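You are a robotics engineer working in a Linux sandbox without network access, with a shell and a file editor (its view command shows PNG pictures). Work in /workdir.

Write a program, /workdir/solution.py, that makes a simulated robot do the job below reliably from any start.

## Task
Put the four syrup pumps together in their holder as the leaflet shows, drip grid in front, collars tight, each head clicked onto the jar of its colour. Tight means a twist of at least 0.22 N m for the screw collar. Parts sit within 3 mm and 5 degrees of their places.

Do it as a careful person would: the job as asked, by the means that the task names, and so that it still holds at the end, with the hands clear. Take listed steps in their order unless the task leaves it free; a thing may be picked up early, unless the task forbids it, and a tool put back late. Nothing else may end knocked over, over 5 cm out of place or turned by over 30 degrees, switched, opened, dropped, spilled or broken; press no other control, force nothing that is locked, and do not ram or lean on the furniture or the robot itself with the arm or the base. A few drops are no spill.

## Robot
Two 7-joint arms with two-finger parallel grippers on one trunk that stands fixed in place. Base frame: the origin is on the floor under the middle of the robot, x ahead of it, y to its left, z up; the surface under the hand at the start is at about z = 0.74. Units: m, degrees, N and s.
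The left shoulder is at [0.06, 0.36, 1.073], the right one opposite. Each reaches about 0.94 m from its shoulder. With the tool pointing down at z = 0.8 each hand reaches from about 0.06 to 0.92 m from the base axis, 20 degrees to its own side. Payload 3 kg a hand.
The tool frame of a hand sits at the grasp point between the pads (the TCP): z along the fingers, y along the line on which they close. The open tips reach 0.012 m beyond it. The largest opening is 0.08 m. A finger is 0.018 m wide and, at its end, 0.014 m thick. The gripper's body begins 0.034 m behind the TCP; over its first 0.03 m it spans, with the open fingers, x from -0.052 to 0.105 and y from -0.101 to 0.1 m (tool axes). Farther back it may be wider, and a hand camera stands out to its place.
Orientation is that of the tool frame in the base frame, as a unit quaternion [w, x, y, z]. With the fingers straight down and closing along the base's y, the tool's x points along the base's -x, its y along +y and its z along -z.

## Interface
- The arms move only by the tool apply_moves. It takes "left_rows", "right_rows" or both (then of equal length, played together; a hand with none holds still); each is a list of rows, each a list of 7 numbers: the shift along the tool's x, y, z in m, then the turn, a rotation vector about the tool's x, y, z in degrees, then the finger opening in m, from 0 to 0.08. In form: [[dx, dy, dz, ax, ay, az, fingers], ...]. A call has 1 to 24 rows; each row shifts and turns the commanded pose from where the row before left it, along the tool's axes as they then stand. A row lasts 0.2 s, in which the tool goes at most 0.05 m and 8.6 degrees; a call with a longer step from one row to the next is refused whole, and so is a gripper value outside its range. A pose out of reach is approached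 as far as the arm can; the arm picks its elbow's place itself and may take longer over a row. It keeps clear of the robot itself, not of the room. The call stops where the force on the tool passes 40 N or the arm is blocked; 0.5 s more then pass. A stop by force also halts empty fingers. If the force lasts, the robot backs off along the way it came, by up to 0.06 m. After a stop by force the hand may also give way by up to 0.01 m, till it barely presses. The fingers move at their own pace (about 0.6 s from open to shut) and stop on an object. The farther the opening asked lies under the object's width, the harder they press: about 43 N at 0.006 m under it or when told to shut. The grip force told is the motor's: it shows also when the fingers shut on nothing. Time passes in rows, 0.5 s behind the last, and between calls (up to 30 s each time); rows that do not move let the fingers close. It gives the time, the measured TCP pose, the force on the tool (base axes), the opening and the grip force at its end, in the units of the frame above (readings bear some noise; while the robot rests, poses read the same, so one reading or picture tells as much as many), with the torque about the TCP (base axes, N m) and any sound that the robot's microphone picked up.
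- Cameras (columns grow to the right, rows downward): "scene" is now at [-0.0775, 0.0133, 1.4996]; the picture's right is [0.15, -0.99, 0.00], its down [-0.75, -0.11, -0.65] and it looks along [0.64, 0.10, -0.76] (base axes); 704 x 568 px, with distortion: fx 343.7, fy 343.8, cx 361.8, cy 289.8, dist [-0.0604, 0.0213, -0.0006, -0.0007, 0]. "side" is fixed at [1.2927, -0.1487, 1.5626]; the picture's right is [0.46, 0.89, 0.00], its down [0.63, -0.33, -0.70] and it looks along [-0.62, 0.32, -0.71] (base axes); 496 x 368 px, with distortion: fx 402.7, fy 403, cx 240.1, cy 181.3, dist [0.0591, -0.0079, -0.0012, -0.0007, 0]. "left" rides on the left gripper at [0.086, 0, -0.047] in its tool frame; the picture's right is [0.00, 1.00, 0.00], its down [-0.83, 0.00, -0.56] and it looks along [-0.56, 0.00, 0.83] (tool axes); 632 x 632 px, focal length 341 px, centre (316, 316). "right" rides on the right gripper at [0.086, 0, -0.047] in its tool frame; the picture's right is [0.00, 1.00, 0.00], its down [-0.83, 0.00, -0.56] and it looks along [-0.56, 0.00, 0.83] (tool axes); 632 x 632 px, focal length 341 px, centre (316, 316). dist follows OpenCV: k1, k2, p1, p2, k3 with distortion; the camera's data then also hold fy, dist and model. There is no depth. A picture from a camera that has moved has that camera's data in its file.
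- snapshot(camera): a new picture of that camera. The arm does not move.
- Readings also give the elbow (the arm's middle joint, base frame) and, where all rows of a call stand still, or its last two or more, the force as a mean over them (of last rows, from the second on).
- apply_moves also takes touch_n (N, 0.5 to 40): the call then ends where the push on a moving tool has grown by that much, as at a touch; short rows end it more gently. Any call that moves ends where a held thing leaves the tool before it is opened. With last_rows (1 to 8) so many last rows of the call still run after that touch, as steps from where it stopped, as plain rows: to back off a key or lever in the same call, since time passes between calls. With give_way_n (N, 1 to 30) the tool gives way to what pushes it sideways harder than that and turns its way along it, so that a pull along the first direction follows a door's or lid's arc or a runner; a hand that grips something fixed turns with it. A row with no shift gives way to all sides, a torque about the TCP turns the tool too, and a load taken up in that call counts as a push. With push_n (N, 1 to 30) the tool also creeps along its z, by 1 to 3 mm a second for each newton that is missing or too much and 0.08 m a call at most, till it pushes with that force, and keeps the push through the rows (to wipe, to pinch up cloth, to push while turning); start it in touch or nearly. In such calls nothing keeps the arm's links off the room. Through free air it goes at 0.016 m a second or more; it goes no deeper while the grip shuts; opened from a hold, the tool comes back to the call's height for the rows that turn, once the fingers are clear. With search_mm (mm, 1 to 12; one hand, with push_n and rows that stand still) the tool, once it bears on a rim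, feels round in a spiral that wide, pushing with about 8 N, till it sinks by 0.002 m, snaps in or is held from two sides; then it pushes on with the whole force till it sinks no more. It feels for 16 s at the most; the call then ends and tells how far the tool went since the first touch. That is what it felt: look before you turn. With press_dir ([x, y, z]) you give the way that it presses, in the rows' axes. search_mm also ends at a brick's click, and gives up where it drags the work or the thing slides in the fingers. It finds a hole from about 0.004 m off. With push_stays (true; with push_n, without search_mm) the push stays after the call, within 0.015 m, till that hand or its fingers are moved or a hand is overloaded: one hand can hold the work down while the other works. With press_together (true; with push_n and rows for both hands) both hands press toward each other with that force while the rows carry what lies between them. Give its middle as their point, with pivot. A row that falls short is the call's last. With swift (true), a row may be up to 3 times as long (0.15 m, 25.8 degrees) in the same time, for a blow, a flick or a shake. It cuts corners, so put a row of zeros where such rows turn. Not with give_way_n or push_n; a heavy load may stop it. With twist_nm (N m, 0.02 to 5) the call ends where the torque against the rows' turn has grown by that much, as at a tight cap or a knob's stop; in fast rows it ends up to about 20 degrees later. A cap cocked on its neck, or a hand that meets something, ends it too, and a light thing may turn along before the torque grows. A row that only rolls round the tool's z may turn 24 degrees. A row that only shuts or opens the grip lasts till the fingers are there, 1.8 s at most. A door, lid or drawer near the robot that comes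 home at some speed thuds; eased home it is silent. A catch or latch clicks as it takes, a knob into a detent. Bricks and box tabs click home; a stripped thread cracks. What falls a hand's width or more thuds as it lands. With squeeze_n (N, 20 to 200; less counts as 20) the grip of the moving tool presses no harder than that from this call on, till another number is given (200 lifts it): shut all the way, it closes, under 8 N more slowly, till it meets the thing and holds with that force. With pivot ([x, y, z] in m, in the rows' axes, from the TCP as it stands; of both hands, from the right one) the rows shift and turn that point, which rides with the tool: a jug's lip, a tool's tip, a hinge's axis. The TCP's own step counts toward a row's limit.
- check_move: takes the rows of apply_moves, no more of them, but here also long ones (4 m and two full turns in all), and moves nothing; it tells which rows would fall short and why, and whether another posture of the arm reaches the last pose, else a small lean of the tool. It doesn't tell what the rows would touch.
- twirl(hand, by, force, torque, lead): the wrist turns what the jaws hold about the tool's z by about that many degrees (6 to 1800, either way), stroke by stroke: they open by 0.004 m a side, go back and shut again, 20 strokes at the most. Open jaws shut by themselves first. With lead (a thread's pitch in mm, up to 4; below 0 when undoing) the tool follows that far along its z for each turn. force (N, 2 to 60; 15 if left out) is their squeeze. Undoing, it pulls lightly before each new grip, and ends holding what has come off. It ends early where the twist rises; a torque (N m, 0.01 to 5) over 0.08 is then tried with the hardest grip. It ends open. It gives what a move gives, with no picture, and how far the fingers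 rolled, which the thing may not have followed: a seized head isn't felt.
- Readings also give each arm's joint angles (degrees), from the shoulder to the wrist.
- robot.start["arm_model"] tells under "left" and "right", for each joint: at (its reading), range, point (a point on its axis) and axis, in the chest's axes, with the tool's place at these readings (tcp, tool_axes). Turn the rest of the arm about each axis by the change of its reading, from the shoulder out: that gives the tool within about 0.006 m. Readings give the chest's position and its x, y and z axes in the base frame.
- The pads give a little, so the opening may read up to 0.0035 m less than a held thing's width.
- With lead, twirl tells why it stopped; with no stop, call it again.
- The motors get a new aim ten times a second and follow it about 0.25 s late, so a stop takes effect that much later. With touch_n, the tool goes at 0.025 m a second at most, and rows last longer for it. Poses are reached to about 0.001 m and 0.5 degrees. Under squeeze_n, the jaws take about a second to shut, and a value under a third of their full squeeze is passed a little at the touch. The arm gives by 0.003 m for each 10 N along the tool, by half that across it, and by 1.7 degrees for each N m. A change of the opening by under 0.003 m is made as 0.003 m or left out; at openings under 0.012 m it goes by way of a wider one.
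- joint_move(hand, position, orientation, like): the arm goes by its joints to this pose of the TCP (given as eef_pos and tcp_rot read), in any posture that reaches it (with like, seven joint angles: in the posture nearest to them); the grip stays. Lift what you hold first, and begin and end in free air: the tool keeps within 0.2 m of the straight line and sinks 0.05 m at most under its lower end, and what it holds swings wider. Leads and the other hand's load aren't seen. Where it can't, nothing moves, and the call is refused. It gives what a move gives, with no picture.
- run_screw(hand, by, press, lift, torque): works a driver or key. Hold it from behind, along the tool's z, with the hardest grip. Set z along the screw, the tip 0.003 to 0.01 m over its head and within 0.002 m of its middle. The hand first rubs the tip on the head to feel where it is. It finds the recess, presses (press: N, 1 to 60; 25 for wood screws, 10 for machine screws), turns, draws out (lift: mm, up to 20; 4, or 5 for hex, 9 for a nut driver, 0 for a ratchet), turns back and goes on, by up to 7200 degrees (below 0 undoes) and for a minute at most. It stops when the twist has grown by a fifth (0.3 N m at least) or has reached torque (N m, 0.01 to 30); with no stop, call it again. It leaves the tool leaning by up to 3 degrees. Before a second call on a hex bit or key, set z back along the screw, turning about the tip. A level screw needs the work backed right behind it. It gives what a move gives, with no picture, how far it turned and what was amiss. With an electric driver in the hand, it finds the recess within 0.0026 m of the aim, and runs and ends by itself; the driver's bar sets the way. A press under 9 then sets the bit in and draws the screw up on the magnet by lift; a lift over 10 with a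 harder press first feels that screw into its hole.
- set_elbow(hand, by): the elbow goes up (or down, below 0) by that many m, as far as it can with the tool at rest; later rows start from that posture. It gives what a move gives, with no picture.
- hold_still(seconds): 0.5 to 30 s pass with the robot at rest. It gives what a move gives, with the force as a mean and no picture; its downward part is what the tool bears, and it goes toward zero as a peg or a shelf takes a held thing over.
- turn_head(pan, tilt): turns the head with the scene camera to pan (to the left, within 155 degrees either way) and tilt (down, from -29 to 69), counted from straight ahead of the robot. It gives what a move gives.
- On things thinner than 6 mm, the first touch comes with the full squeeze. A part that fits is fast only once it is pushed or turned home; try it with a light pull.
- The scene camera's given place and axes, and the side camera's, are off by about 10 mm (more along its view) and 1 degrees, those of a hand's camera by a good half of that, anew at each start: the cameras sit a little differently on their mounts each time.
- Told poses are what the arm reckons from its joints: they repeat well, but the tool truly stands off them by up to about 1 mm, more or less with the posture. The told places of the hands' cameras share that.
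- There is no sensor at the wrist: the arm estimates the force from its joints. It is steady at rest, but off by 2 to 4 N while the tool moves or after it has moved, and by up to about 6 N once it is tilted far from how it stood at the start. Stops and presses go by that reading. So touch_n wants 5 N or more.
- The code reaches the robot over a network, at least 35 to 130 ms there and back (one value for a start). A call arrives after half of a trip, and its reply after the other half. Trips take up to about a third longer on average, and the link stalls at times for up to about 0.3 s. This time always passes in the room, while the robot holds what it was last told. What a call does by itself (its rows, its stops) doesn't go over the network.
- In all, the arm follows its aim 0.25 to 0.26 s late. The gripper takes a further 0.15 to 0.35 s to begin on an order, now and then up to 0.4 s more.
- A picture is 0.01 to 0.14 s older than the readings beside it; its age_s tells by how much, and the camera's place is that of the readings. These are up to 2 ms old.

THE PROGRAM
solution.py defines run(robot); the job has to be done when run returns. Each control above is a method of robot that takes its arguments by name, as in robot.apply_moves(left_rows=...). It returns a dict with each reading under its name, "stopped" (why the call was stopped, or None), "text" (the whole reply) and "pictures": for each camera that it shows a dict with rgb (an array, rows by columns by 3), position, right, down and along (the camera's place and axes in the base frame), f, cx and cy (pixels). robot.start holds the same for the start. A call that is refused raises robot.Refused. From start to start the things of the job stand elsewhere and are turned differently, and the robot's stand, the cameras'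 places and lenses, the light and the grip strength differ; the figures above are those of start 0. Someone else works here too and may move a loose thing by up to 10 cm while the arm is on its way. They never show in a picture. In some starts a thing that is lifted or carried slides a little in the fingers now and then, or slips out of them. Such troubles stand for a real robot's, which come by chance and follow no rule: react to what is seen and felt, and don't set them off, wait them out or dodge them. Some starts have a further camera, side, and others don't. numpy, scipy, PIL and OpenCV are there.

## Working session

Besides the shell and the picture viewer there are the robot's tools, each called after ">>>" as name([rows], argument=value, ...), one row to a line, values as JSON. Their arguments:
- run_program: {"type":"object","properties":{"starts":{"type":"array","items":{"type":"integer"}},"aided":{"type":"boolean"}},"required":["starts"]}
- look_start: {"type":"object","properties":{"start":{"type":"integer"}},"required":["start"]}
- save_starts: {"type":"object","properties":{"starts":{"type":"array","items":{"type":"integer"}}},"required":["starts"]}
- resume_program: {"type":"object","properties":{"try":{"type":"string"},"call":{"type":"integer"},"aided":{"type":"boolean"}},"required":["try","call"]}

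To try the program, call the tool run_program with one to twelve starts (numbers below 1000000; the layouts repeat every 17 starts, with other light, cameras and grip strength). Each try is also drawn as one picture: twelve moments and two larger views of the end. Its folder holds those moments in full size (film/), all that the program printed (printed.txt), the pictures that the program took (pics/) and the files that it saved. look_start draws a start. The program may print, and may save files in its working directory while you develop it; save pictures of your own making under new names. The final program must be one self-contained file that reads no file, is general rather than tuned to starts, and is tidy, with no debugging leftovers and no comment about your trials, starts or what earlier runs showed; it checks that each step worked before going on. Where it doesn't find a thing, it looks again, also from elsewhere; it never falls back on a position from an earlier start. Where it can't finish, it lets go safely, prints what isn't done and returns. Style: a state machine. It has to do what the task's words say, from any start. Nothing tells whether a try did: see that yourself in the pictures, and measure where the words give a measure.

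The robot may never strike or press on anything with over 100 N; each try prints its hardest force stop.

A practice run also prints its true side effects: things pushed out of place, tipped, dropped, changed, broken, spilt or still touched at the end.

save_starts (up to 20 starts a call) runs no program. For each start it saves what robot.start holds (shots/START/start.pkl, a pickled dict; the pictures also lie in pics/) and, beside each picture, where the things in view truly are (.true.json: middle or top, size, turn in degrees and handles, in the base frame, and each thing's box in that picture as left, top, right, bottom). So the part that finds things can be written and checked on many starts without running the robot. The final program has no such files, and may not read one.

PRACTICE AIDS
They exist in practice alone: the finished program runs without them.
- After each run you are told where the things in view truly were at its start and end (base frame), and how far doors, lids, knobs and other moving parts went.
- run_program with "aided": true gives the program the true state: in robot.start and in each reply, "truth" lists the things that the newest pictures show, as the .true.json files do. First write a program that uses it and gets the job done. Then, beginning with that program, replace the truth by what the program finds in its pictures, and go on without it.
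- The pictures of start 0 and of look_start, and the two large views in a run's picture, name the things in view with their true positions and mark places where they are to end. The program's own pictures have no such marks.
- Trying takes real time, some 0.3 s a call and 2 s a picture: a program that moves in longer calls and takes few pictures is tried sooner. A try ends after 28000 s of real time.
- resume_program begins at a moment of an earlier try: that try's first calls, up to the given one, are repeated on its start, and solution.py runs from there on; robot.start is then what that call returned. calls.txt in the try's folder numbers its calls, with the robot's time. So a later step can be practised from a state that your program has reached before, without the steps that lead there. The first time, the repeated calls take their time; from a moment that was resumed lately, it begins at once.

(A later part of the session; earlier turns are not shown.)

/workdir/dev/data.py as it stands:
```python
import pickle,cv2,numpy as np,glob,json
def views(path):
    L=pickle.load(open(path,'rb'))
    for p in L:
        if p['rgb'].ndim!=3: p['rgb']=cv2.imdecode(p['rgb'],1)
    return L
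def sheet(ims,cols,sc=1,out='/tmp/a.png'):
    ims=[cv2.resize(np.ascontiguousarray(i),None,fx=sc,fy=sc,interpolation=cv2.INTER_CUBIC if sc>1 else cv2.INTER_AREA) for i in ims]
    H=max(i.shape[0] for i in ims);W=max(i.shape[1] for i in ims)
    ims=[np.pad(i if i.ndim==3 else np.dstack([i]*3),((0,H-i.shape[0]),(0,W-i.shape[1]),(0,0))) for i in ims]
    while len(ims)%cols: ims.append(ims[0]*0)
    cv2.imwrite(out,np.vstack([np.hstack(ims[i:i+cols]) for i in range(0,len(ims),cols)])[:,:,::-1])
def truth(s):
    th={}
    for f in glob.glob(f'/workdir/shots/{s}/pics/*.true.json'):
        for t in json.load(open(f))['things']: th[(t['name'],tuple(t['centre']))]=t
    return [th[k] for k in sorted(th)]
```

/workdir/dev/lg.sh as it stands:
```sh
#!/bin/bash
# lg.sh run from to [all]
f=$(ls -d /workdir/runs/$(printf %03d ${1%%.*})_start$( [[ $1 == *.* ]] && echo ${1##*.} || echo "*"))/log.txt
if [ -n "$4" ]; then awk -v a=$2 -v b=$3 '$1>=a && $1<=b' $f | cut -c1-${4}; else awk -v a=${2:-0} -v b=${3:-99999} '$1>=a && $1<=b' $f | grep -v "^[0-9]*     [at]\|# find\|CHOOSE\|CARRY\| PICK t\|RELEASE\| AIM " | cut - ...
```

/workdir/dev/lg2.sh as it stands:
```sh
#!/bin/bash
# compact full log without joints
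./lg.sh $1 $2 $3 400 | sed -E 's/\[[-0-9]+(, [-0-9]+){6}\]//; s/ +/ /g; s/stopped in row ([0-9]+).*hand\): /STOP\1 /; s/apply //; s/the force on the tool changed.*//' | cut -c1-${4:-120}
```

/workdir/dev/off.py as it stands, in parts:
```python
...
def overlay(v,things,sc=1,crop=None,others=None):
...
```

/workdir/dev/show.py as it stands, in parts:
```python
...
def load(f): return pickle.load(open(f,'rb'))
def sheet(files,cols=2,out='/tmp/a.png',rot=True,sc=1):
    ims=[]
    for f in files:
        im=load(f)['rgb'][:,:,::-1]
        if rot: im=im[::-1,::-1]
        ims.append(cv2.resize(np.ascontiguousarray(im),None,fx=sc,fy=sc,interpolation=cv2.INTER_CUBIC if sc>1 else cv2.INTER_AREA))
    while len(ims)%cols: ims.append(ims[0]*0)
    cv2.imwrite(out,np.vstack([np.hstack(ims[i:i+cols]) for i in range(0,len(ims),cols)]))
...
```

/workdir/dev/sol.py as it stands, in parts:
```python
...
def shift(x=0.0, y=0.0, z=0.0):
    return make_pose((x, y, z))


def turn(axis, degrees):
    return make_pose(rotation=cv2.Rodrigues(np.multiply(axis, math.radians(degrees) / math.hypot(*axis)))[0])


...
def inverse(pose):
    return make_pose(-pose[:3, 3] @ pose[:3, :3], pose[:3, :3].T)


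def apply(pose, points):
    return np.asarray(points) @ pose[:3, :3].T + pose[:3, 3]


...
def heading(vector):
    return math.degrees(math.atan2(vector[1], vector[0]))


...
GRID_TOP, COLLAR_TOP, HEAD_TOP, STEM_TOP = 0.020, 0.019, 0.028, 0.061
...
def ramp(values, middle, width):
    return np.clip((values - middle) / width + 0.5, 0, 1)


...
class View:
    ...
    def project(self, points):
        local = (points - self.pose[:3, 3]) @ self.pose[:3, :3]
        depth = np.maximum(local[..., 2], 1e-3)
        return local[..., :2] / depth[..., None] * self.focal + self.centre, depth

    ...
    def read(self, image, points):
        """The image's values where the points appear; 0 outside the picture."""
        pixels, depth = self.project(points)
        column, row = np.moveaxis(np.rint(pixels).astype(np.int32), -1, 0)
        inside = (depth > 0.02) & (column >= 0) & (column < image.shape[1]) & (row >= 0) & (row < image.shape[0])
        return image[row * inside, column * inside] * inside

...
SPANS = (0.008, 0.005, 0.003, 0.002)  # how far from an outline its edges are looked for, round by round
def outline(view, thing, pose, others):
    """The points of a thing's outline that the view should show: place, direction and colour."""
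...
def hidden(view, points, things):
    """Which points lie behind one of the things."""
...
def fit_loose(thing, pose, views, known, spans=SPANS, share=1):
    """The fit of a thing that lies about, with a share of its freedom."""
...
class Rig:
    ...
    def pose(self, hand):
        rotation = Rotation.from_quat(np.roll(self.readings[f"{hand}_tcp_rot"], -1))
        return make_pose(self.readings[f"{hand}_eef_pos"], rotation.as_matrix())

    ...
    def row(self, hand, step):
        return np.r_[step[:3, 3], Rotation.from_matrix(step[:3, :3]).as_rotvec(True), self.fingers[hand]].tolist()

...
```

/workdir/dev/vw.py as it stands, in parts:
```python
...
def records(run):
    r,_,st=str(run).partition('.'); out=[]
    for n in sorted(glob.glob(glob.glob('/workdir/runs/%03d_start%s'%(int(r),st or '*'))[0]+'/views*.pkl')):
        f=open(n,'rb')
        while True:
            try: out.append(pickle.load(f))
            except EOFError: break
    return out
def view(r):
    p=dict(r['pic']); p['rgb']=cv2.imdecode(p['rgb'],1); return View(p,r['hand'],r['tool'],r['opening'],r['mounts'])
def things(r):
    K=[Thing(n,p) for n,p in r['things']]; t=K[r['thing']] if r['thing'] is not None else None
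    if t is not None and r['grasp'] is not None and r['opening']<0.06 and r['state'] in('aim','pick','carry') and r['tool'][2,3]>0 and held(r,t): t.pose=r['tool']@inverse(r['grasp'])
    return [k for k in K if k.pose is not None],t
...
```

```bash
cd /workdir/dev; ./lg2.sh 42.57 136 205 150; echo; ./lg.sh 42.65 | grep "grid" | head -22
```

```text
136 # sight body q0.91 n202 [0.1 0.8 0.1] [ 0.3 -0. 0.1] 
136 CHOOSE t232
136 plan PICK left grid [0.772 0.134 0.765] lean0 c0.0 [ 0. 0. 25.] skew0 tray c1.2 cpu2
136 PICK t232 left grid
137 r 17 [0.5778, -0.5618, 1.1286] [0.3, 0.3, -0.8] 0.0127 
138 joint r 0 [0.5779, -0.5618, 1.129] [0.6, -0.4, -1.3] 0.0127 
139 l 14 [0.7713, 0.1335, 0.8888] [-0.3, 0.8, -0.6] 0.0638 
141 # sight grid q0.89 n93 [-0.1 0.4 0. ] [ 0. 0. -0.2] 
142 l 24 T8 [0.7716, 0.1338, 0.796] [-1.3, 0.2, 0.7] 0.0638 
144 # sight grid q0.78 n89 [ 9.4 -2.6 0. ] [ 0. 0. -0.] 
144 CHOOSE t252
144 plan PICK left grid [0.781 0.131 0.764] lean5 c1.2 [ 0. 0. 24.] skew0 tray c2.1 cpu2
144 PICK t252 left grid
145 l 4 [0.7715, 0.1339, 0.8901] [0.0, -0.8, -0.2] 0.0638 
146 l 3 [0.778, 0.1322, 0.8905] [-2.0, 1.9, 1.3] 0.0638 
148 # sight grid q0.84 n93 [ 0.3 -0.9 0. ] [0. 0. 0.1] 
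149 l 24 T8 [0.7792, 0.132, 0.7968] [-0.9, 0.4, -0.7] 0.0638 
150 l 1 T8 [0.7793, 0.1319, 0.7922] [0.7, -0.4, 1.0] 0.0638 
152 # sight grid q0.86 n89 [-0.3 -1. 0. ] [ 0. 0. -0.2] 
153 l 8 T8 [0.7809, 0.1295, 0.7642] [-0.1, -0.2, 0.4] 0.0638 
154 l 1 [0.781, 0.1295, 0.7644] [-0.2, -0.1, 0.6] 0.0498 
155 l 5 [0.7784, 0.1297, 0.794] [-0.9, -0.5, -2.1] 0.0498 
157 # check_load grid q0.65 n53 [ 0.1 0.1 -0.5] [ 0.3 -0.1 -0.1] 
157 # check_load grid q0.73 n57 [ 0.3 0.3 -1.7] [ 1.1 -0.2 0.1] 
157 CARRY t272 left grid
158 l 3 [0.7783, 0.129, 0.8193] [-0.8, 0.0, -2.7] 0.0498 
159 l 9 [0.5837, 0.0987, 0.8184] [0.0, 0.7, 0.3] 0.0498 
160 l 2 [0.5839, 0.0991, 0.8126] [-0.8, -0.6, -0.3] 0.0498 
160 AIM t276 left grid
161 l 2 [0.5839, 0.099, 0.8129] [-0.7, -0.7, -0.3] 0.0498 
163 # check_load grid q0.51 n50 [ 0.1 -0.1 -0. ] [-0.5 -0. -0.1] 
163 # check_load grid q0.77 n61 [ 0.3 0.6 -2.9] [ 1.9 -0. 0.1] 
163 # watch body q0.20 n40 [0. 0. 0.] [0. 0. 0.] 
163 FIT t278 left grid
164 l 3 [0.581, 0.0991, 0.808] [0.3, 0.6, -0.8] 0.0498 
165 l 8 T8 [0.5815, 0.0985, 0.7863] [-1.0, -1.0, 1.7] 0.0498 
166 l 2 T8 [0.5839, 0.0991, 0.7862] [-1.9, -1.8, -0.1] 0.0498 
166 RELEASE t283 left grid
167 l 1 [0.584, 0.0991, 0.7864] [-1.3, -0.5, 0.9] 0.0737 
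168 l 12 [0.5817, 0.0993, 0.8897] [0.9, 0.6, -2.1] 0.0737 
170 # sits grid q0.66 n93 [-0.3 -0.4 1. ] [-0.3 0.2 -1.2] 
170 CHOOSE t288
170 plan SETTLE left grid [0.584 0.099 0.776] lean0 c0.0 cpu0
170 SETTLE t288 left grid
171 l 13 [0.5839, 0.0988, 0.8899] [0.0, 0.2, -0.1] 0.0397 
172 l 24 T8 [0.5838, 0.0989, 0.796] [-1.6, -0.6, 1.3] 0.0397 
173 l 1 T8 [0.5838, 0.0992, 0.7927] [-0.5, 0.3, 2.5] 0.0397 
174 l 20 T6 [0.5845, 0.0986, 0.782] [-1.3, 0.6, 2.2] 0.0397 STOP16 
175 l 24 [0.5927, 0.0947, 0.7816] [-6.8, 2.7, 8.1] 0.0395 
176 l 24 [0.587, 0.0995, 0.7791] [2.2, 0.4, 3.1] 0.0395 
177 l 10 [0.588, 0.0995, 0.7792] [1.9, 0.2, 2.6] 0.0399 
178 l 3 [0.5885, 0.1, 0.7863] [-1.4, -1.4, 0.1] 0.0397 
179 l 3 [0.5838, 0.0991, 0.7937] [-0.7, 0.1, -0.2] 0.0397 
180 l 1 T8 [0.5836, 0.0993, 0.7914] [-0.2, -1.0, 0.0] 0.0397 
181 l 20 T6 [0.5834, 0.0985, 0.7797] [0.3, 1.8, 1.1] 0.0397 STOP16 
182 l 24 [0.5891, 0.0909, 0.7794] [-3.8, 2.6, 8.2] 0.0395 
183 l 24 [0.5917, 0.1069, 0.7792] [-8.0, -1.7, 7.4] 0.0397 
184 l 21 [0.5881, 0.1, 0.7792] [0.8, 1.2, 6.6] 0.0397 
185 l 3 [0.5868, 0.0997, 0.7843] [1.2, 1.0, -1.6] 0.0397 
186 l 3 [0.5841, 0.0995, 0.7943] [-0.5, -0.1, -2.1] 0.0397 
187 l 1 T8 [0.584, 0.0989, 0.7921] [-1.2, -2.2, -1.2] 0.0397 
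188 l 20 T6 [0.5836, 0.0985, 0.7797] [0.1, -0.9, 2.1] 0.0397 STOP15 
189 l 24 [0.5876, 0.0872, 0.7795] [-0.7, 3.0, 4.8] 0.0393 
190 l 24 [0.5867, 0.0977, 0.7791] [-0.2, -1.9, 6.3] 0.0399 
191 l 24 [0.5878, 0.1115, 0.7791] [-0.5, 3.3, 6.6] 0.0393 
192 l 18 [0.5885, 0.0983, 0.7793] [3.4, 0.4, 5.9] 0.0397 
193 l 3 [0.5866, 0.0987, 0.7845] [-0.5, 1.1, -0.9] 0.0397 
194 l 3 [0.5836, 0.0989, 0.7944] [0.1, 1.9, -0.8] 0.0397 
195 l 1 T8 [0.5847, 0.0989, 0.792] [-0.2, -0.1, -0.8] 0.0397 
196 l 20 T6 [0.5844, 0.099, 0.7795] [0.6, 0.9, 1.2] 0.0397 STOP16 
197 l 24 [0.5907, 0.0924, 0.7793] [-6.9, 2.1, 9.9] 0.0395 
198 l 24 [0.5899, 0.1042, 0.7789] [2.7, -0.9, 6.3] 0.0397 
199 l 15 [0.5892, 0.0989, 0.7792] [2.0, -0.2, 5.4] 0.0397 
200 l 3 [0.5871, 0.0986, 0.7843] [0.1, -0.8, -1.7] 0.0397 
201 l 3 [0.5839, 0.0994, 0.794] [-0.9, 0.2, -0.9] 0.0397 
202 l 1 T8 [0.5844, 0.0987, 0.7921] [-2.6, 0.4, -0.2] 0.0397 
203 l 20 T6 [0.5842, 0.099, 0.7789] [-1.3, 0.9, 1.6] 0.0397 STOP16 
203 !!! TROUBLE the grid does not go down into its tray
203 RECOVER t393 left grid
204 l 1 [0.5842, 0.099, 0.7791] [-1.3, 0.7, 0.8] 0.0477 
205 l 13 [0.5842, 0.0979, 0.8899] [0.1, -1.3, -0.1] 0.0477 
205 SURVEY t398

82   plan SLIDE left grid [ 0.568 -0.083  0.772] lean0 c1.6 cpu23
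82 SLIDE t140 left grid
88   # sight grid q0.69 n112 [-0.3  1.   0. ] [0.  0.  0.1] 
91   # sight grid q0.13 n44 [1.6 0.1 0. ] [ 0.   0.  -1.7] 
91   # sight grid q0.48 n61 [-9.  -0.5  0. ] [ 0.   0.  -0.1] 
118   plan PICK left grid [ 0.539 -0.078  0.765] lean0 c0.0 [ 0.  0. 25.] skew0 tray c1.1 cpu2
121   # sight grid q0.57 n89 [0. 0. 0.] [ 0.  0. -0.] 
124   # sight grid q0.40 n85 [-0.5 -0.   0. ] [ 0.   0.  -0.4] 
129   # check_load grid q0.36 n58 [ 0.1  0.  -0.1] [ 0.1 -0.  -0.2] 
129   # check_load grid q0.53 n73 [ 0.1  1.  -2.8] [3.  0.  0.1] 
135   # check_load grid q0.34 n58 [-0.   0.  -0.1] [0.1 0.  0. ] 
135   # check_load grid q0.55 n73 [ 0.   0.9 -2.8] [ 2.9 -0.   0.1] 
135 FIT t258 left grid
142   # sits grid q0.56 n89 [ 1.4 -0.1  1.5] [ 0.8 -0.1 -1.3] 
142   plan SETTLE left grid [ 0.716 -0.051  0.776] lean0 c0.0 cpu0
142 SETTLE t269 left grid
175 !!! TROUBLE the grid does not go down into its tray
175 RECOVER t376 left grid
215   # sits grid q0.63 n959 [-0.1 -0.1  2.5] [ 2.1 -0.4 -0. ] 
215   plan SETTLE left grid [ 0.716 -0.051  0.776] lean0 c0.0 cpu0
215 SETTLE t422 left grid
251 !!! TROUBLE the grid does not go down into its tray
```

```bash
cd /workdir/dev; cat off.py | head -40; python vw.py 42.57 141 144 148 152 163 170; ls ../shots | tr '\n' ' '
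```

```text
import sys,glob,pickle,time,json,importlib,os
sys.path.insert(0,'/workdir/dev')
import numpy as np, cv2
from data import views as rawviews, sheet, truth
src=''.join(open(f).read() for f in sorted(glob.glob('/workdir/src/?_*.py')))
open('/workdir/dev/sol.py','w').write(src)
from sol import *
import sol
def qpose(st,h): return make_pose(st[h+'_eef_pos'],Rotation.from_quat(st[h+'_tcp_rot'],scalar_first=True).as_matrix())
def loadviews(s,cal=True):
    L=rawviews(f'/workdir/ds/s{s}.pkl'); mounts={}
    V=[View(p,p['hand'],qpose(p['state'],p['hand']),p['state'][p['hand']+'_opening'],mounts) for p in L]
    if cal:
        if os.path.exists(f'/workdir/ds/m{s}.pkl'): mounts.update(pickle.load(open(f'/workdir/ds/m{s}.pkl','rb')))
        else:
            c,r=pickle.load(open(f'/workdir/ds/c{s}.pkl','rb'))
            for i in (0,1): mounts[V[i].hand]=inverse(V[i].told)@make_pose(c[i],r[i])
        for v in V: v.update()
    return V,mounts
COL={'straw':'red','pinea':'yellow','mint ':'green','grape':'purple'}
def truthings(T):
    out=[]
    for t in T:
        n=t['name']; c=np.array(t['centre']); yaw=t['yaw']
        if 'jar' in n: out.append(Thing(COL[n[:5]]+' jar',make_pose(c-[0,0,.052])@turn(Z,yaw)))
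        elif 'head' in n: out.append(Thing(n.split()[0]+' head',make_pose(c-[0,0,.014])@turn(Z,yaw-90)@shift(-.022)))
        elif 'collar' in n: out.append(Thing('collar',make_pose(c-[0,0,.009])))
        elif 'grid' in n: out.append(Thing('grid',make_pose(c-[0,0,.01])@turn(Z,yaw-90)))
        elif 'body' in n: out.append(Thing('body',make_pose(c)@turn(Z,yaw-90)@turn(Y,t['tilt'])@shift(z=.008)))
    return out
def overlay(v,things,sc=1,crop=None,others=None):
    im=cv2.resize(v.rgb,None,fx=sc,fy=sc,interpolation=cv2.INTER_CUBIC); 
    m=cv2.resize(v.free,None,fx=sc,fy=sc,interpolation=cv2.INTER_NEAREST); im[m==0]=im[m==0]*0.6+40
    for t in things:
        if t.pose is None: continue
        p,o,c=outline(v,t,t.pose,[u for u in (others or things) if u is not t and u.pose is not None])
        for uv in (v.project(p)[0]+0.5)*sc-0.5: im[int(np.clip(round(uv[1]),0,im.shape[0]-1)),int(np.clip(round(uv[0]),0,im.shape[1]-1))]=(0,255,255)
    if crop is not None:
        c=np.clip((v.project(np.array(crop[0]))[0]*sc).astype(int),crop[1],632*sc-crop[1]); im=im[c[1]-crop[1]:c[1]+crop[1],c[0]-crop[1]:c[0]+crop[1]]
    return im
0 1 10 11 12 13 14 15 16 2 3 4 5 6 7 8 9 
```

View /tmp/a.png

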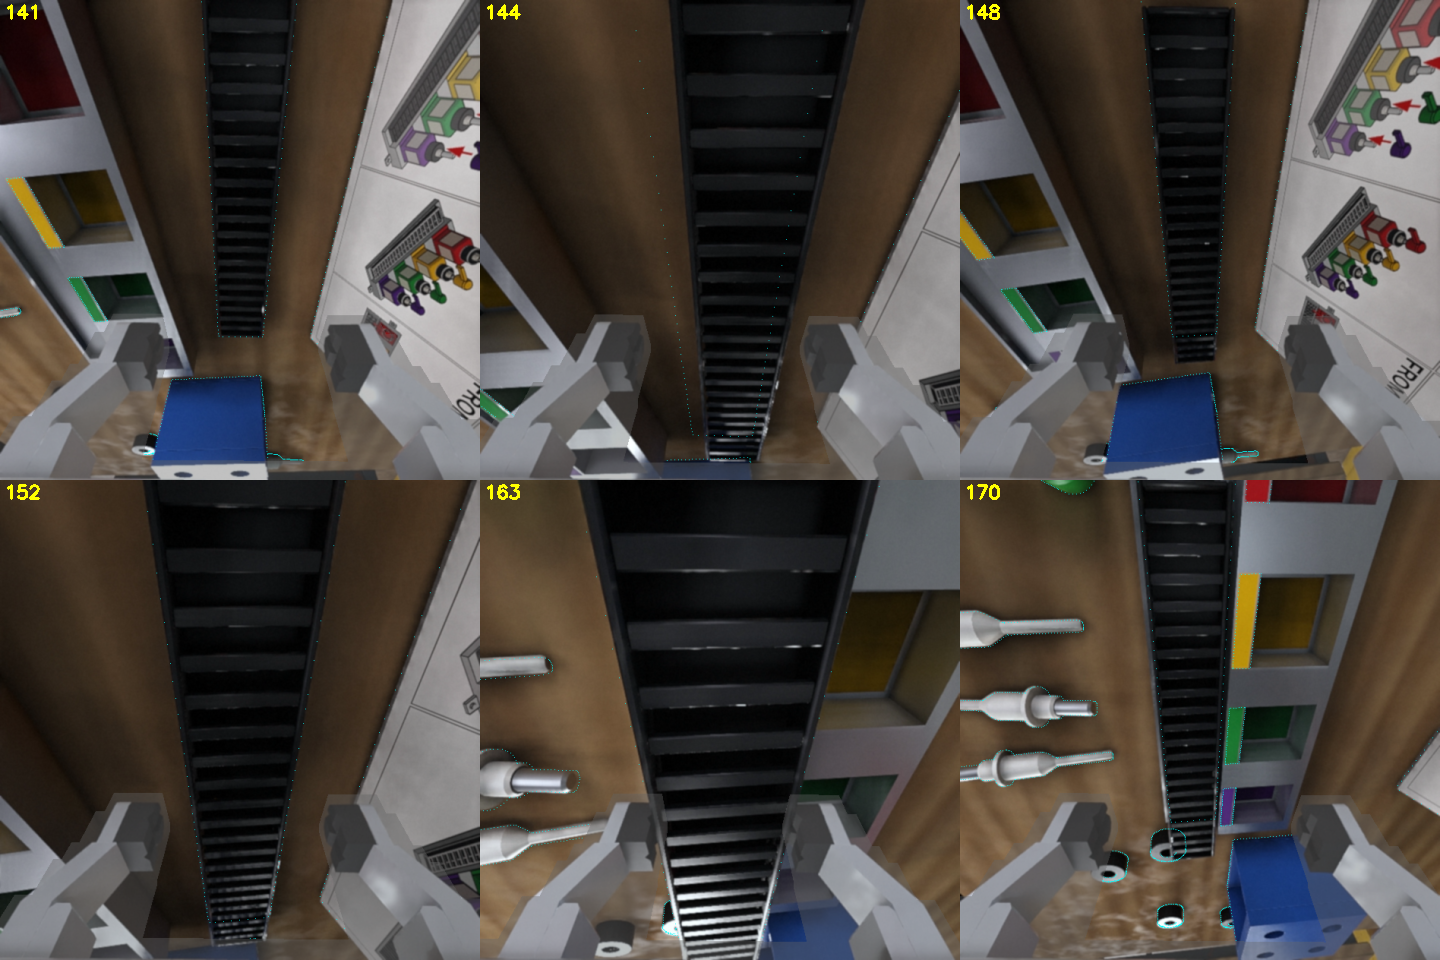

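```bash
cd /workdir/dev; ./lg.sh 42.44 | grep "grid" | head -24; python - <<'E'
from vw import *
ims=[]
for run,cs in (('42.65',(88,91,142)),):
    R={r['call']:r for r in records(run)}
    for c in cs:
        r=R[c]; v=view(r); K,t=things(r); im=overlay(v,K); im=(255*(im/255)**0.55).astype(np.uint8); ims.append(cv2.resize(im,(480,480),interpolation=cv2.INTER_AREA))
R=[r for r in records('42.44') if r['state'] in('pick','slide') and r['thing'] is not None and r['things'][r['thing']][0]=='grid']
print([r['call'] for r in R])
for r in R[:3]:
    v=view(r); K,t=things(r); im=overlay(v,K); im=(255*(im/255)**0.55).astype(np.uint8); ims.append(cv2.resize(im,(480,480),interpolation=cv2.INTER_AREA))
sheet(ims,3)
E
```

```text
212   plan SLIDE left grid [0.76  0.149 0.772] lean0 c8.9 cpu19
212 SLIDE t320 left grid
217   # sight grid q0.65 n118 [ 4.6  0.2 -0. ] [ 0.   0.  -0.7] 
217   plan SLIDE left grid [0.764 0.149 0.772] lean0 c8.8 cpu22
217 SLIDE t360 left grid
220   # sight grid q0.60 n118 [ 0.4  0.1 -0. ] [0.  0.  0.2] 
223   # sight grid q0.64 n78 [-5.9 -0.1 -0. ] [ 0.   0.  -0.1] 
223   plan SLIDE left grid [0.759 0.149 0.772] lean0 c9.4 cpu43
223 SLIDE t391 left grid
227   # sight grid q0.67 n118 [ 5.6  0.2 -0. ] [ 0.   0.  -0.1] 
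230   # sight grid q0.67 n77 [-5.6 -0.1 -0. ] [0.  0.  0.2] 
237   plan SLIDE left grid [0.763 0.151 0.772] lean0 c9.1 cpu43
237 SLIDE t450 left grid
241   # sight grid q0.38 n118 [ 1.8 -0.2 -0. ] [ 0.   0.  -0.2] 
244   # sight grid q0.38 n78 [-6.9 -0.1 -0. ] [ 0.   0.  -0.9] 
244   plan SLIDE left grid [0.758 0.151 0.772] lean0 c8.7 cpu24
244 SLIDE t490 left grid
248   # sight grid q0.38 n118 [6.4 0.1 0. ] [0. 0. 1.] 
248   plan SLIDE left grid [0.764 0.151 0.772] lean0 c8.6 cpu22
248 SLIDE t518 left grid
251   # sight grid q0.39 n118 [ 0.4 -0.   0. ] [0. 0. 0.] 
254   # sight grid q0.56 n77 [-8.8 -0.2 -0. ] [ 0.   0.  -0.1] 
254   plan SLIDE left grid [0.756 0.151 0.772] lean0 c9.2 cpu21
254 SLIDE t548 left grid
[217, 220, 223, 227, 230, 237, 241, 244, 248, 251, 254, 258, 261, 267, 271, 274, 278, 281, 284, 290, 336, 339, 389, 393, 438, 441, 488, 491, 540, 543, 590, 593]
```

View /tmp/a.png

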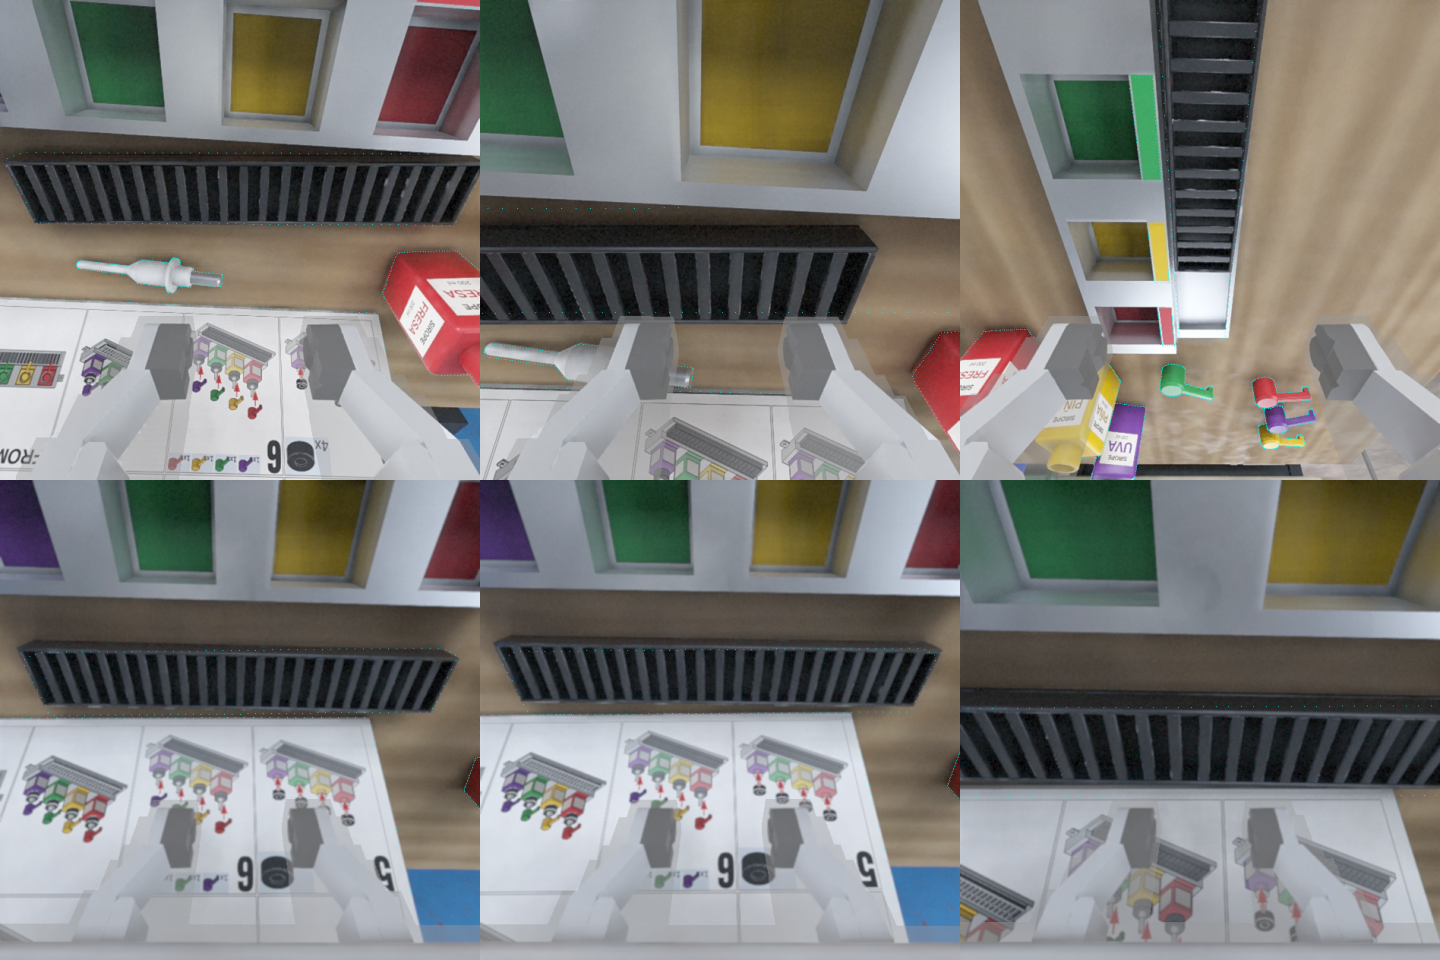

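```bash
cd /workdir/dev; cat > g2.py <<'E'
# collect untouched-grid close views with the survey's pose
from vw import *
import os,re
out=[]
for d in sorted(glob.glob('/workdir/runs/0[34]*_start*')):
    run='%d.%s'%(int(d.split('/')[-1][:3]),d.split('start')[-1])
    if int(run.split('.')[0]) not in (31,32,33,39,42): continue
    R=records(run); ref=None; n=0
    for r in R:
        if r['thing'] is None or r['things'][r['thing']][0]!='grid': continue
        if r['state'] in('pick','slide') and n<2:
            if ref is None: ref=r['things'][r['thing']][1]
            out.append((run,r,ref,'loose')); n+=1
        elif r['state']=='release':
            out.append((run,r,r['things'][r['thing']][1],'tray')); break
        elif r['state']=='aim':
            out.append((run,r,None,'held'))
pickle.dump(out,open('/workdir/ds/grids.pkl','wb')); print(len(out))
E
python g2.py; cat > g3.py <<'E'
from vw import *
D=pickle.load(open('/workdir/ds/grids.pkl','rb')); line=''
for run,r,ref,kind in D:
    if kind!='loose': continue
    v=view(r); K,t=things(r); O=[k for k in K if k is not t]
    res=[]
    for dx in (-0.006,0,0.006):
        f=fit_loose(t,ref@shift(dx),[v],O,SPANS,1/3); o=inverse(ref)@f.pose; res.append((f.quality,o[0,3]*1e3,o[1,3]*1e3))
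    res=np.array(res); bad=abs(res[:,1:]).max()>2
    line+='%.2f '%res[1,0]
    if bad or res[1,0]<0.6: print(run,r['call'],res.round(2).tolist())
print(line, np.mean([float(x) for x in line.split()]))
E
python g3.py
```

```text
124
39.44 101 [[0.68, -3.64, -0.01], [0.65, 5.63, -0.15], [0.66, 5.72, -0.1]]
39.44 104 [[0.69, -3.62, 0.21], [0.64, 5.75, -0.01], [0.63, 5.85, 0.01]]
39.50 83 [[0.75, 0.66, -0.23], [0.57, -0.69, -0.34], [0.77, 0.85, -0.25]]
42.44 217 [[0.65, -4.76, -0.01], [0.66, -4.66, -0.0], [0.7, 4.75, -0.34]]
42.44 220 [[0.6, -5.08, -0.1], [0.62, -4.99, -0.09], [0.66, 4.74, -0.33]]
42.56 137 [[0.59, -1.0, -1.62], [0.6, -0.21, -2.23], [0.53, 1.02, -1.49]]
42.57 144 [[0.79, -9.53, 1.5], [0.79, -9.47, 1.55], [0.06, 6.18, 0.76]]
42.65 88 [[0.4, -2.84, 1.03], [0.71, -0.29, 1.04], [0.71, -0.06, 1.09]]
42.65 91 [[0.52, -9.19, -0.01], [0.11, 0.28, -0.01], [0.11, 5.83, -0.0]]
0.84 0.88 0.80 0.72 0.69 0.84 0.75 0.85 0.87 0.65 0.81 0.80 0.92 0.93 0.93 1.00 0.65 0.64 0.94 0.73 0.82 1.00 0.88 0.65 0.87 0.81 0.64 0.62 0.57 1.00 0.96 0.76 0.82 0.93 0.60 0.68 0.79 0.89 0.77 0.87 0.66 0.62 0.77 1.00 0.66 0.70 0.86 0.60 0.91 0.79 0.82 0.88 0.88 0.94 0.89 1.00 0.98 0.66 0.94 0.85 0.87 0.68 0.71 0.11  0.79609375
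```

```bash
cd /workdir/dev; cat > g4.py <<'E'
from vw import *
D=pickle.load(open('/workdir/ds/grids.pkl','rb'))
for run,r,ref,kind in D:
    if kind!='loose' or (run,r['call']) in (('42.57',144),('42.65',91)): continue
    v=view(r); K,t=things(r); O=[k for k in K if k is not t]
    p,o,c=outline(v,t,ref,O); s=''
    for d in (-0.002,0.002):
        rgb=np.stack([v.read(v.rgb[...,k],p+d*o) for k in range(3)],1).astype(float)
        if d>0: rgb=rgb[np.argsort(rgb.max(1))[:len(rgb)//4]]
        w=(rgb[:,0]-rgb[:,2])/(rgb[:,0]+8)
        s+='%s warm %s   '%(np.median(rgb,0).astype(int),np.percentile(w,(10,50,90)).round(2))
    if np.median(rgb[:,0])<45: print(run,r['call'],s)
E
python g4.py
```

```text
32.20 140 [19 19 21] warm [-0.14 -0.08  0.  ]   [22 16 12] warm [0.28 0.31 0.34]   
32.20 143 [23 24 24] warm [-0.32 -0.11  0.  ]   [17 12  9] warm [0.24 0.29 0.34]   
33.36 64 [24 23 25] warm [-0.13 -0.06  0.03]   [28 22 17] warm [0.28 0.31 0.38]   
33.36 67 [31 33 39] warm [-0.45 -0.15 -0.04]   [29 23 18] warm [0.26 0.29 0.4 ]   
33.37 108 [18 19 22] warm [-0.27 -0.17 -0.04]   [17 13 10] warm [0.22 0.28 0.34]   
33.37 112 [18 19 23] warm [-0.5  -0.22 -0.1 ]   [13 11  9] warm [0.16 0.27 0.33]   
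33.38 64 [20 18 19] warm [-0.12 -0.05  0.07]   [19 15 11] warm [0.22 0.29 0.32]   
33.38 67 [22 22 24] warm [-0.26 -0.07  0.  ]   [14 10  7] warm [0.   0.25 0.35]   
33.39 133 [23 25 28] warm [-0.25 -0.15 -0.06]   [27 21 17] warm [0.25 0.29 0.33]   
33.39 137 [48 53 59] warm [-0.5  -0.19 -0.1 ]   [32 25 20] warm [0.18 0.29 0.37]   
33.41 87 [21 20 23] warm [-0.16 -0.07  0.03]   [22 16 13] warm [0.27 0.31 0.35]   
33.41 90 [31 31 35] warm [-0.23 -0.09  0.06]   [24 19 15] warm [0.27 0.29 0.33]   
33.42 142 [25 26 27] warm [-0.18 -0.1   0.04]   [32 24 16] warm [0.34 0.38 0.4 ]   
33.42 145 [25 26 29] warm [-0.26 -0.14  0.  ]   [35 27 18] warm [0.35 0.38 0.41]   
33.43 141 [17 17 19] warm [-0.11 -0.05  0.  ]   [33 23 16] warm [0.28 0.42 0.44]   
39.44 101 [21 22 23] warm [-0.27 -0.05  0.27]   [13 12 11] warm [-0.01  0.1   0.14]   
39.44 104 [19 20 22] warm [-0.26 -0.05  0.26]   [13 11 10] warm [-0.01  0.14  0.17]   
39.45 107 [23 20 21] warm [0.   0.05 0.11]   [38 27 19] warm [0.4  0.42 0.44]   
39.46 66 [14 10  9] warm [-0.07  0.06  0.37]   [14  9  7] warm [0.22 0.35 0.38]   
39.47 88 [38 41 46] warm [-0.2  -0.11 -0.03]   [38 31 23] warm [0.29 0.32 0.35]   
39.47 91 [32 34 37] warm [-0.16 -0.08  0.  ]   [39 31 23] warm [0.27 0.31 0.42]   
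39.48 86 [16 12 10] warm [0.   0.13 0.35]   [18 13 10] warm [0.2  0.3  0.37]   
39.48 89 [15 12 10] warm [0.   0.16 0.25]   [12  9  8] warm [0.11 0.16 0.24]   
39.49 89 [17 19 21] warm [-0.28 -0.14  0.  ]   [18 13 10] warm [0.27 0.3  0.32]   
39.49 93 [23 23 27] warm [-0.25 -0.16 -0.08]   [15 12  9] warm [0.15 0.27 0.3 ]   
39.50 83 [6 5 6] warm [-0.2   0.    0.22]   [9 5 4] warm [0.   0.25 0.34]   
39.51 109 [22 21 22] warm [-0.05  0.05  0.17]   [25 19 14] warm [0.27 0.31 0.38]   
39.51 113 [25 24 27] warm [-0.21  0.    0.18]   [18 14 10] warm [0.23 0.33 0.38]   
39.52 88 [18 17 17] warm [-0.07  0.    0.1 ]   [23 17 13] warm [0.3  0.33 0.34]   
39.52 92 [27 24 26] warm [-0.13 -0.02  0.1 ]   [15 10  7] warm [0.29 0.33 0.35]   
39.53 65 [12 12 13] warm [-0.2  -0.05  0.13]   [17 14 11] warm [0.13 0.22 0.28]   
39.53 68 [13 14 16] warm [-0.37 -0.11  0.  ]   [16 13 10] warm [0.   0.18 0.34]   
39.54 120 [21 23 23] warm [-0.18 -0.08  0.  ]   [25 21 15] warm [0.26 0.3  0.33]   
39.54 123 [31 31 33] warm [-0.21 -0.1  -0.03]   [20 16 12] warm [0.26 0.3  0.35]   
39.55 64 [21 21 21] warm [-0.08  0.    0.08]   [23 17 12] warm [0.27 0.31 0.44]   
39.55 67 [26 26 30] warm [-0.34 -0.05  0.02]   [17 14 10] warm [0.09 0.26 0.33]   
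42.44 217 [20 21 22] warm [-0.27  0.    0.28]   [13 12 11] warm [0.   0.1  0.17]   
42.44 220 [23 24 23] warm [-0.27 -0.07  0.28]   [15 14 13] warm [0.   0.12 0.16]   
42.46 65 [13 10  9] warm [-0.01  0.1   0.37]   [15 10  7] warm [0.3  0.35 0.39]   
42.49 89 [16 17 20] warm [-0.31 -0.14 -0.04]   [18 13 10] warm [0.27 0.3  0.32]   
42.49 92 [23 24 29] warm [-0.23 -0.16 -0.1 ]   [16 13 10] warm [0.17 0.27 0.31]   
42.56 134 [26 27 32] warm [-0.29 -0.18 -0.1 ]   [27 22 19] warm [0.21 0.23 0.27]   
42.56 137 [36 40 53] warm [-0.57 -0.22 -0.16]   [22 18 16] warm [0.16 0.22 0.29]   
42.57 141 [20 20 21] warm [-0.14 -0.08  0.1 ]   [34 26 20] warm [0.28 0.36 0.38]   
42.58 88 [20 17 17] warm [0.05 0.09 0.19]   [29 18 12] warm [0.44 0.47 0.49]   
42.58 91 [28 25 29] warm [-0.1   0.07  0.19]   [31 20 14] warm [0.38 0.44 0.5 ]   
42.59 110 [23 21 22] warm [-0.1   0.    0.15]   [35 26 18] warm [0.33 0.38 0.41]   
42.60 137 [20 20 22] warm [-0.2  -0.11  0.01]   [34 26 19] warm [0.26 0.38 0.41]   
42.61 65 [19 15 13] warm [-0.07  0.    0.31]   [30 23 16] warm [0.32 0.38 0.4 ]   
42.61 68 [18 16 16] warm [-0.03  0.    0.11]   [29 22 15] warm [0.34 0.37 0.41]   
42.62 110 [21 21 22] warm [-0.14 -0.09  0.03]   [38 30 21] warm [0.36 0.38 0.39]   
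42.62 114 [28 31 33] warm [-0.15 -0.11 -0.04]   [43 33 24] warm [0.36 0.37 0.38]   
42.64 89 [34 35 37] warm [-0.13 -0.07  0.  ]   [31 24 18] warm [0.31 0.34 0.38]   
42.64 92 [29 29 32] warm [-0.13 -0.06  0.05]   [32 25 19] warm [0.28 0.34 0.39]   
42.65 88 [10  8  8] warm [-0.25 -0.02  0.24]   [11  9  6] warm [0.09 0.26 0.32]   
```

```bash
cd /workdir/dev; cat > g5.py <<'E'
from vw import *
D=pickle.load(open('/workdir/ds/grids.pkl','rb')); ims=[]
want=[('42.44',217),('42.57',141),('42.57',144),('42.57',170),('42.65',88),('42.65',91),('42.65',142),('39.50',83),('42.57',163),('42.56',137),('39.48',86),('33.39',137)]
G=np.stack(np.meshgrid(np.arange(-55,55)/1e3,np.arange(-240,240)/1e3,[GRID_TOP],indexing='xy'),-1)[:,:,0]
for run,r,ref,kind in D:
    if (run,r['call']) not in want: continue
    v=view(r); K,t=things(r); ref=t.pose if ref is None else ref
    px,depth=v.project(apply(ref,G.reshape(-1,3)).reshape(G.shape))
    im=cv2.remap(v.rgb,px.astype(np.float32),None,cv2.INTER_LINEAR)
    L=np.log(im[...,1]+4.0)
    p=L[:,40:70].mean(1); ok=(im[:,55,1]>0)&(abs(G[:,0,1])<0.15); p=(p-p[ok].mean())*ok
    ps=np.arange(8,16,0.02); a=[abs((p*np.exp(2j*np.pi*np.arange(480)/q)).sum())/ok.sum() for q in ps]; print(run,r['call'],ps[np.argmax(a)].round(2),round(max(a),2))
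    ims.append((255*(im/255)**0.45).astype(np.uint8))
cv2.imwrite('/tmp/a.png',cv2.resize(np.hstack(ims)[...,::-1],None,fx=1.2,fy=1.5))
E
python g5.py
```

```text
33.39 137 14.62 0.45
39.48 86 14.82 0.48
39.50 83 14.84 0.39
42.44 217 14.88 0.37
42.56 137 14.56 0.46
42.57 141 14.88 0.35
42.57 144 14.84 0.39
42.57 163 14.76 0.6
42.57 170 15.76 0.32
42.65 88 14.78 0.41
42.65 91 14.74 0.31
42.65 142 15.0 0.32
```

View /tmp/a.png

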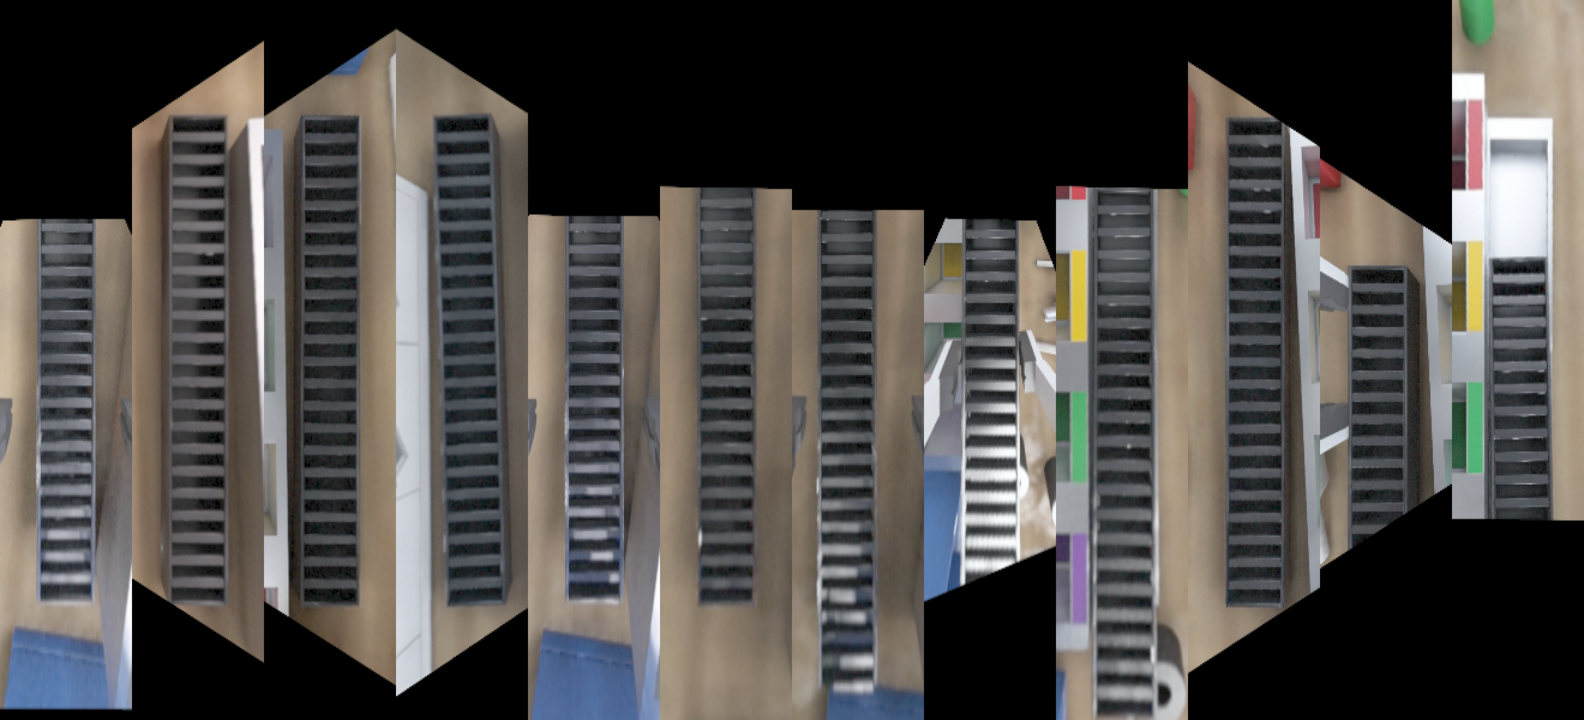

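```bash
cd /workdir/dev; cat ed.py; cat > g6.py <<'E'
from vw import *
def by_slots(pose, views, known):
    """The grid's pose, moved in the plane of its top to where the views show its row of dark slots."""
    along, across = np.mgrid[-280:281:2, -50:51]  # mm
    points, votes = apply(pose, np.c_[across.ravel(), along.ravel(), np.full(along.size, 1000*GRID_TOP)] / 1000), 0.0
    for view in views:
        light = np.log(view.read(view.rgb[..., 1], points) + 4.0).reshape(along.shape)
        light = ndimage.uniform_filter(light, (1, 3))
        slots = ramp(ndimage.grey_closing(light, (7, 1)) - light, TH, 0.2) * (light < 4)
        shown = (view.read(view.free, points) > 0) & ~hidden(view, points, known)
        votes += (ndimage.grey_closing(slots, (7, 1)) - 0.5) * shown.reshape(along.shape)
    best=[]
    for yaw in np.arange(-5, 5.1, 0.5):
        sheared = ndimage.affine_transform(votes, [[1, 0], [-2 * math.radians(yaw), 1]], (0, 280 * math.radians(yaw)), order=1)
        score = ndimage.uniform_filter(sheared, (159, 41), mode="constant") - 1e-4 * (np.hypot(along, across) + 3*abs(yaw))
        k = score.argmax()
        best.append((score.max(), across.flat[k], along.flat[k], yaw))
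    s,x,y,yaw=max(best)
    return pose @ turn(Z, yaw) @ shift(x / 1000, y / 1000), s, votes
TH=float(sys.argv[1])
D=pickle.load(open('/workdir/ds/grids.pkl','rb')); res={}; ims=[]; t0=time.time()
for run,r,ref,kind in D:
    v=view(r); K,t=things(r); O=[k for k in K if k is not t]; ref=t.pose if ref is None else ref
    p,s,votes=by_slots(ref,[v],O); o=inverse(ref)@p; row=(s,o[0,3]*1e3,o[1,3]*1e3*np.sign(-apply(inverse(ref),v.pose[:3,3])[1]),heading(o[:,0]))
    if abs(row[1])>2+4*(kind=='tray') or abs(row[2])>4+4*(kind=='tray'): print(run,r['call'],kind,np.round(row,2)); ims.append(votes)
    else: res.setdefault(kind,[]).append(row)
for k,a in res.items(): print(k,len(a),np.mean(a,0).round(2),np.std(a,0).round(2),np.min(a,0).round(2))
print((time.time()-t0)/len(D))
cv2.imwrite('/tmp/a.png',cv2.resize(np.hstack(ims[:14])*255+128,None,fx=1,fy=1.5))
E
python g6.py 0.3
```

```text
def ed(f,*pairs):
    import glob
    p=glob.glob('/workdir/src/%s_*.py'%f)[0]; s=open(p).read()
    for a,b in zip(pairs[::2],pairs[1::2]):
        assert s.count(a)==1,(s.count(a),a[:80]); s=s.replace(a,b)
    open(p,'w').write(s)
def between(f,a,b,new):
    import glob
    p=glob.glob('/workdir/src/%s_*.py'%f)[0]; s=open(p).read(); assert s.count(a)==1,(s.count(a),a); i=s.index(a); j=s.index(b,i+1) if b else len(s)
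    open(p,'w').write(s[:i]+new+s[j:])
32.20 143 loose [  0.35  -1.   -30.    -0.  ]
32.20 154 held [ 0.21 -2.   70.    0.  ]
33.36 78 held [  0.26   1.   -64.    -0.  ]
33.36 85 tray [ 0.42  1.   14.    0.  ]
33.37 123 held [ 0.32 -1.   72.   -0.  ]
33.38 67 loose [ 0.43  0.   26.    0.  ]
33.38 78 held [ 0.27  0.   40.    0.  ]
33.38 85 tray [ 0.49  3.1  11.97 -0.5 ]
33.39 155 held [  0.27   0.   -62.    -0.  ]
33.39 162 tray [ 0.42  1.   14.    0.  ]
33.41 101 held [ 0.33  0.   72.    0.  ]
33.41 108 tray [ 0.42 -1.   10.   -0.  ]
33.42 156 held [  0.32   0.   -32.     0.  ]
33.42 163 tray [ 0.43  0.86 16.01  0.5 ]
33.43 144 loose [  0.34   0.   -44.     0.  ]
39.44 101 loose [ 0.5  -5.    0.09 -1.  ]
39.44 104 loose [ 0.5 -4.   0.1 -1.5]
39.45 121 held [ 0.28  0.   74.    0.  ]
39.45 128 tray [ 0.45  0.   16.    0.  ]
39.46 93 held [ 0.26  0.   72.   -0.  ]
39.47 102 held [ 0.36  0.   -6.   -0.  ]
39.48 89 loose [  0.3   1.  -60.   -0. ]
39.48 121 tray [ 0.42  0.86 16.01 -0.5 ]
39.49 104 held [  0.26   0.   -38.     0.  ]
39.49 111 tray [ 0.37  4.   10.    0.  ]
39.50 86 loose [  0.34   1.   -42.     0.  ]
39.50 112 held [ 0.26  2.26 71.97 -1.  ]
39.51 113 loose [ 0.35 -1.   -6.   -0.  ]
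39.51 125 held [  0.26   1.   -18.    -0.  ]
39.51 132 tray [ 0.35 -1.   18.   -0.  ]
39.52 103 held [ 0.36 -0.05 -6.   -0.5 ]
39.53 68 loose [0.41 1.   4.   0.  ]
39.53 79 held [ 0.34  0.   70.    0.  ]
39.54 134 held [  0.31  -1.   -48.     0.  ]
39.55 85 tray [ 0.47  2.14 15.98 -0.5 ]
42.44 217 loose [ 0.5   5.   -0.17 -2.  ]
42.44 220 loose [ 0.5   5.   -0.17 -2.  ]
42.46 92 held [ 0.26  0.   70.    0.  ]
42.49 103 held [  0.28   0.   -34.    -0.  ]
42.49 110 tray [ 0.38 -0.   16.    0.  ]
42.56 148 held [  0.31   1.   -32.    -0.  ]
42.56 155 tray [ 0.41  0.84 18.01  0.5 ]
42.57 144 loose [  0.46 -10.    56.    -0.  ]
42.57 163 held [ 0.29  0.   78.    0.  ]
42.57 170 tray [ 0.5  2.  48.   0. ]
42.58 102 held [ 0.3  0.  72.  -0. ]
42.59 131 tray [ 0.43  1.   24.   -0.  ]
42.61 131 held [  0.27   2.54 -87.97   1.  ]
42.62 125 held [  0.31   0.   -36.    -0.  ]
42.62 132 tray [ 0.41  3.   16.   -0.  ]
42.64 103 held [ 0.36  0.   -8.    0.  ]
42.64 110 tray [ 0.38 -0.   16.    0.  ]
42.65 91 loose [  0.23  -6.   -98.    -0.  ]
42.65 135 held [  0.19   0.   -94.     0.  ]
42.65 142 tray [  0.22   1.   -92.     0.  ]
loose 51 [ 0.4  -0.12  0.27 -0.02] [0.05 0.62 1.31 0.1 ] [ 0.29 -2.   -2.   -0.5 ]
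tray 13 [ 0.42 -0.15  3.54 -0.12] [0.03 1.47 2.37 0.21] [ 0.38 -3.07  0.   -0.5 ]
held 5 [0.29 0.   0.   0.1 ] [0.02 0.   0.   0.2 ] [ 0.28  0.   -0.   -0.  ]
0.10191648237166866[ WARN:0@13.352] global loadsave.cpp:1063 imwrite_ Unsupported depth image for selected encoder is fallbacked to CV_8U.
```

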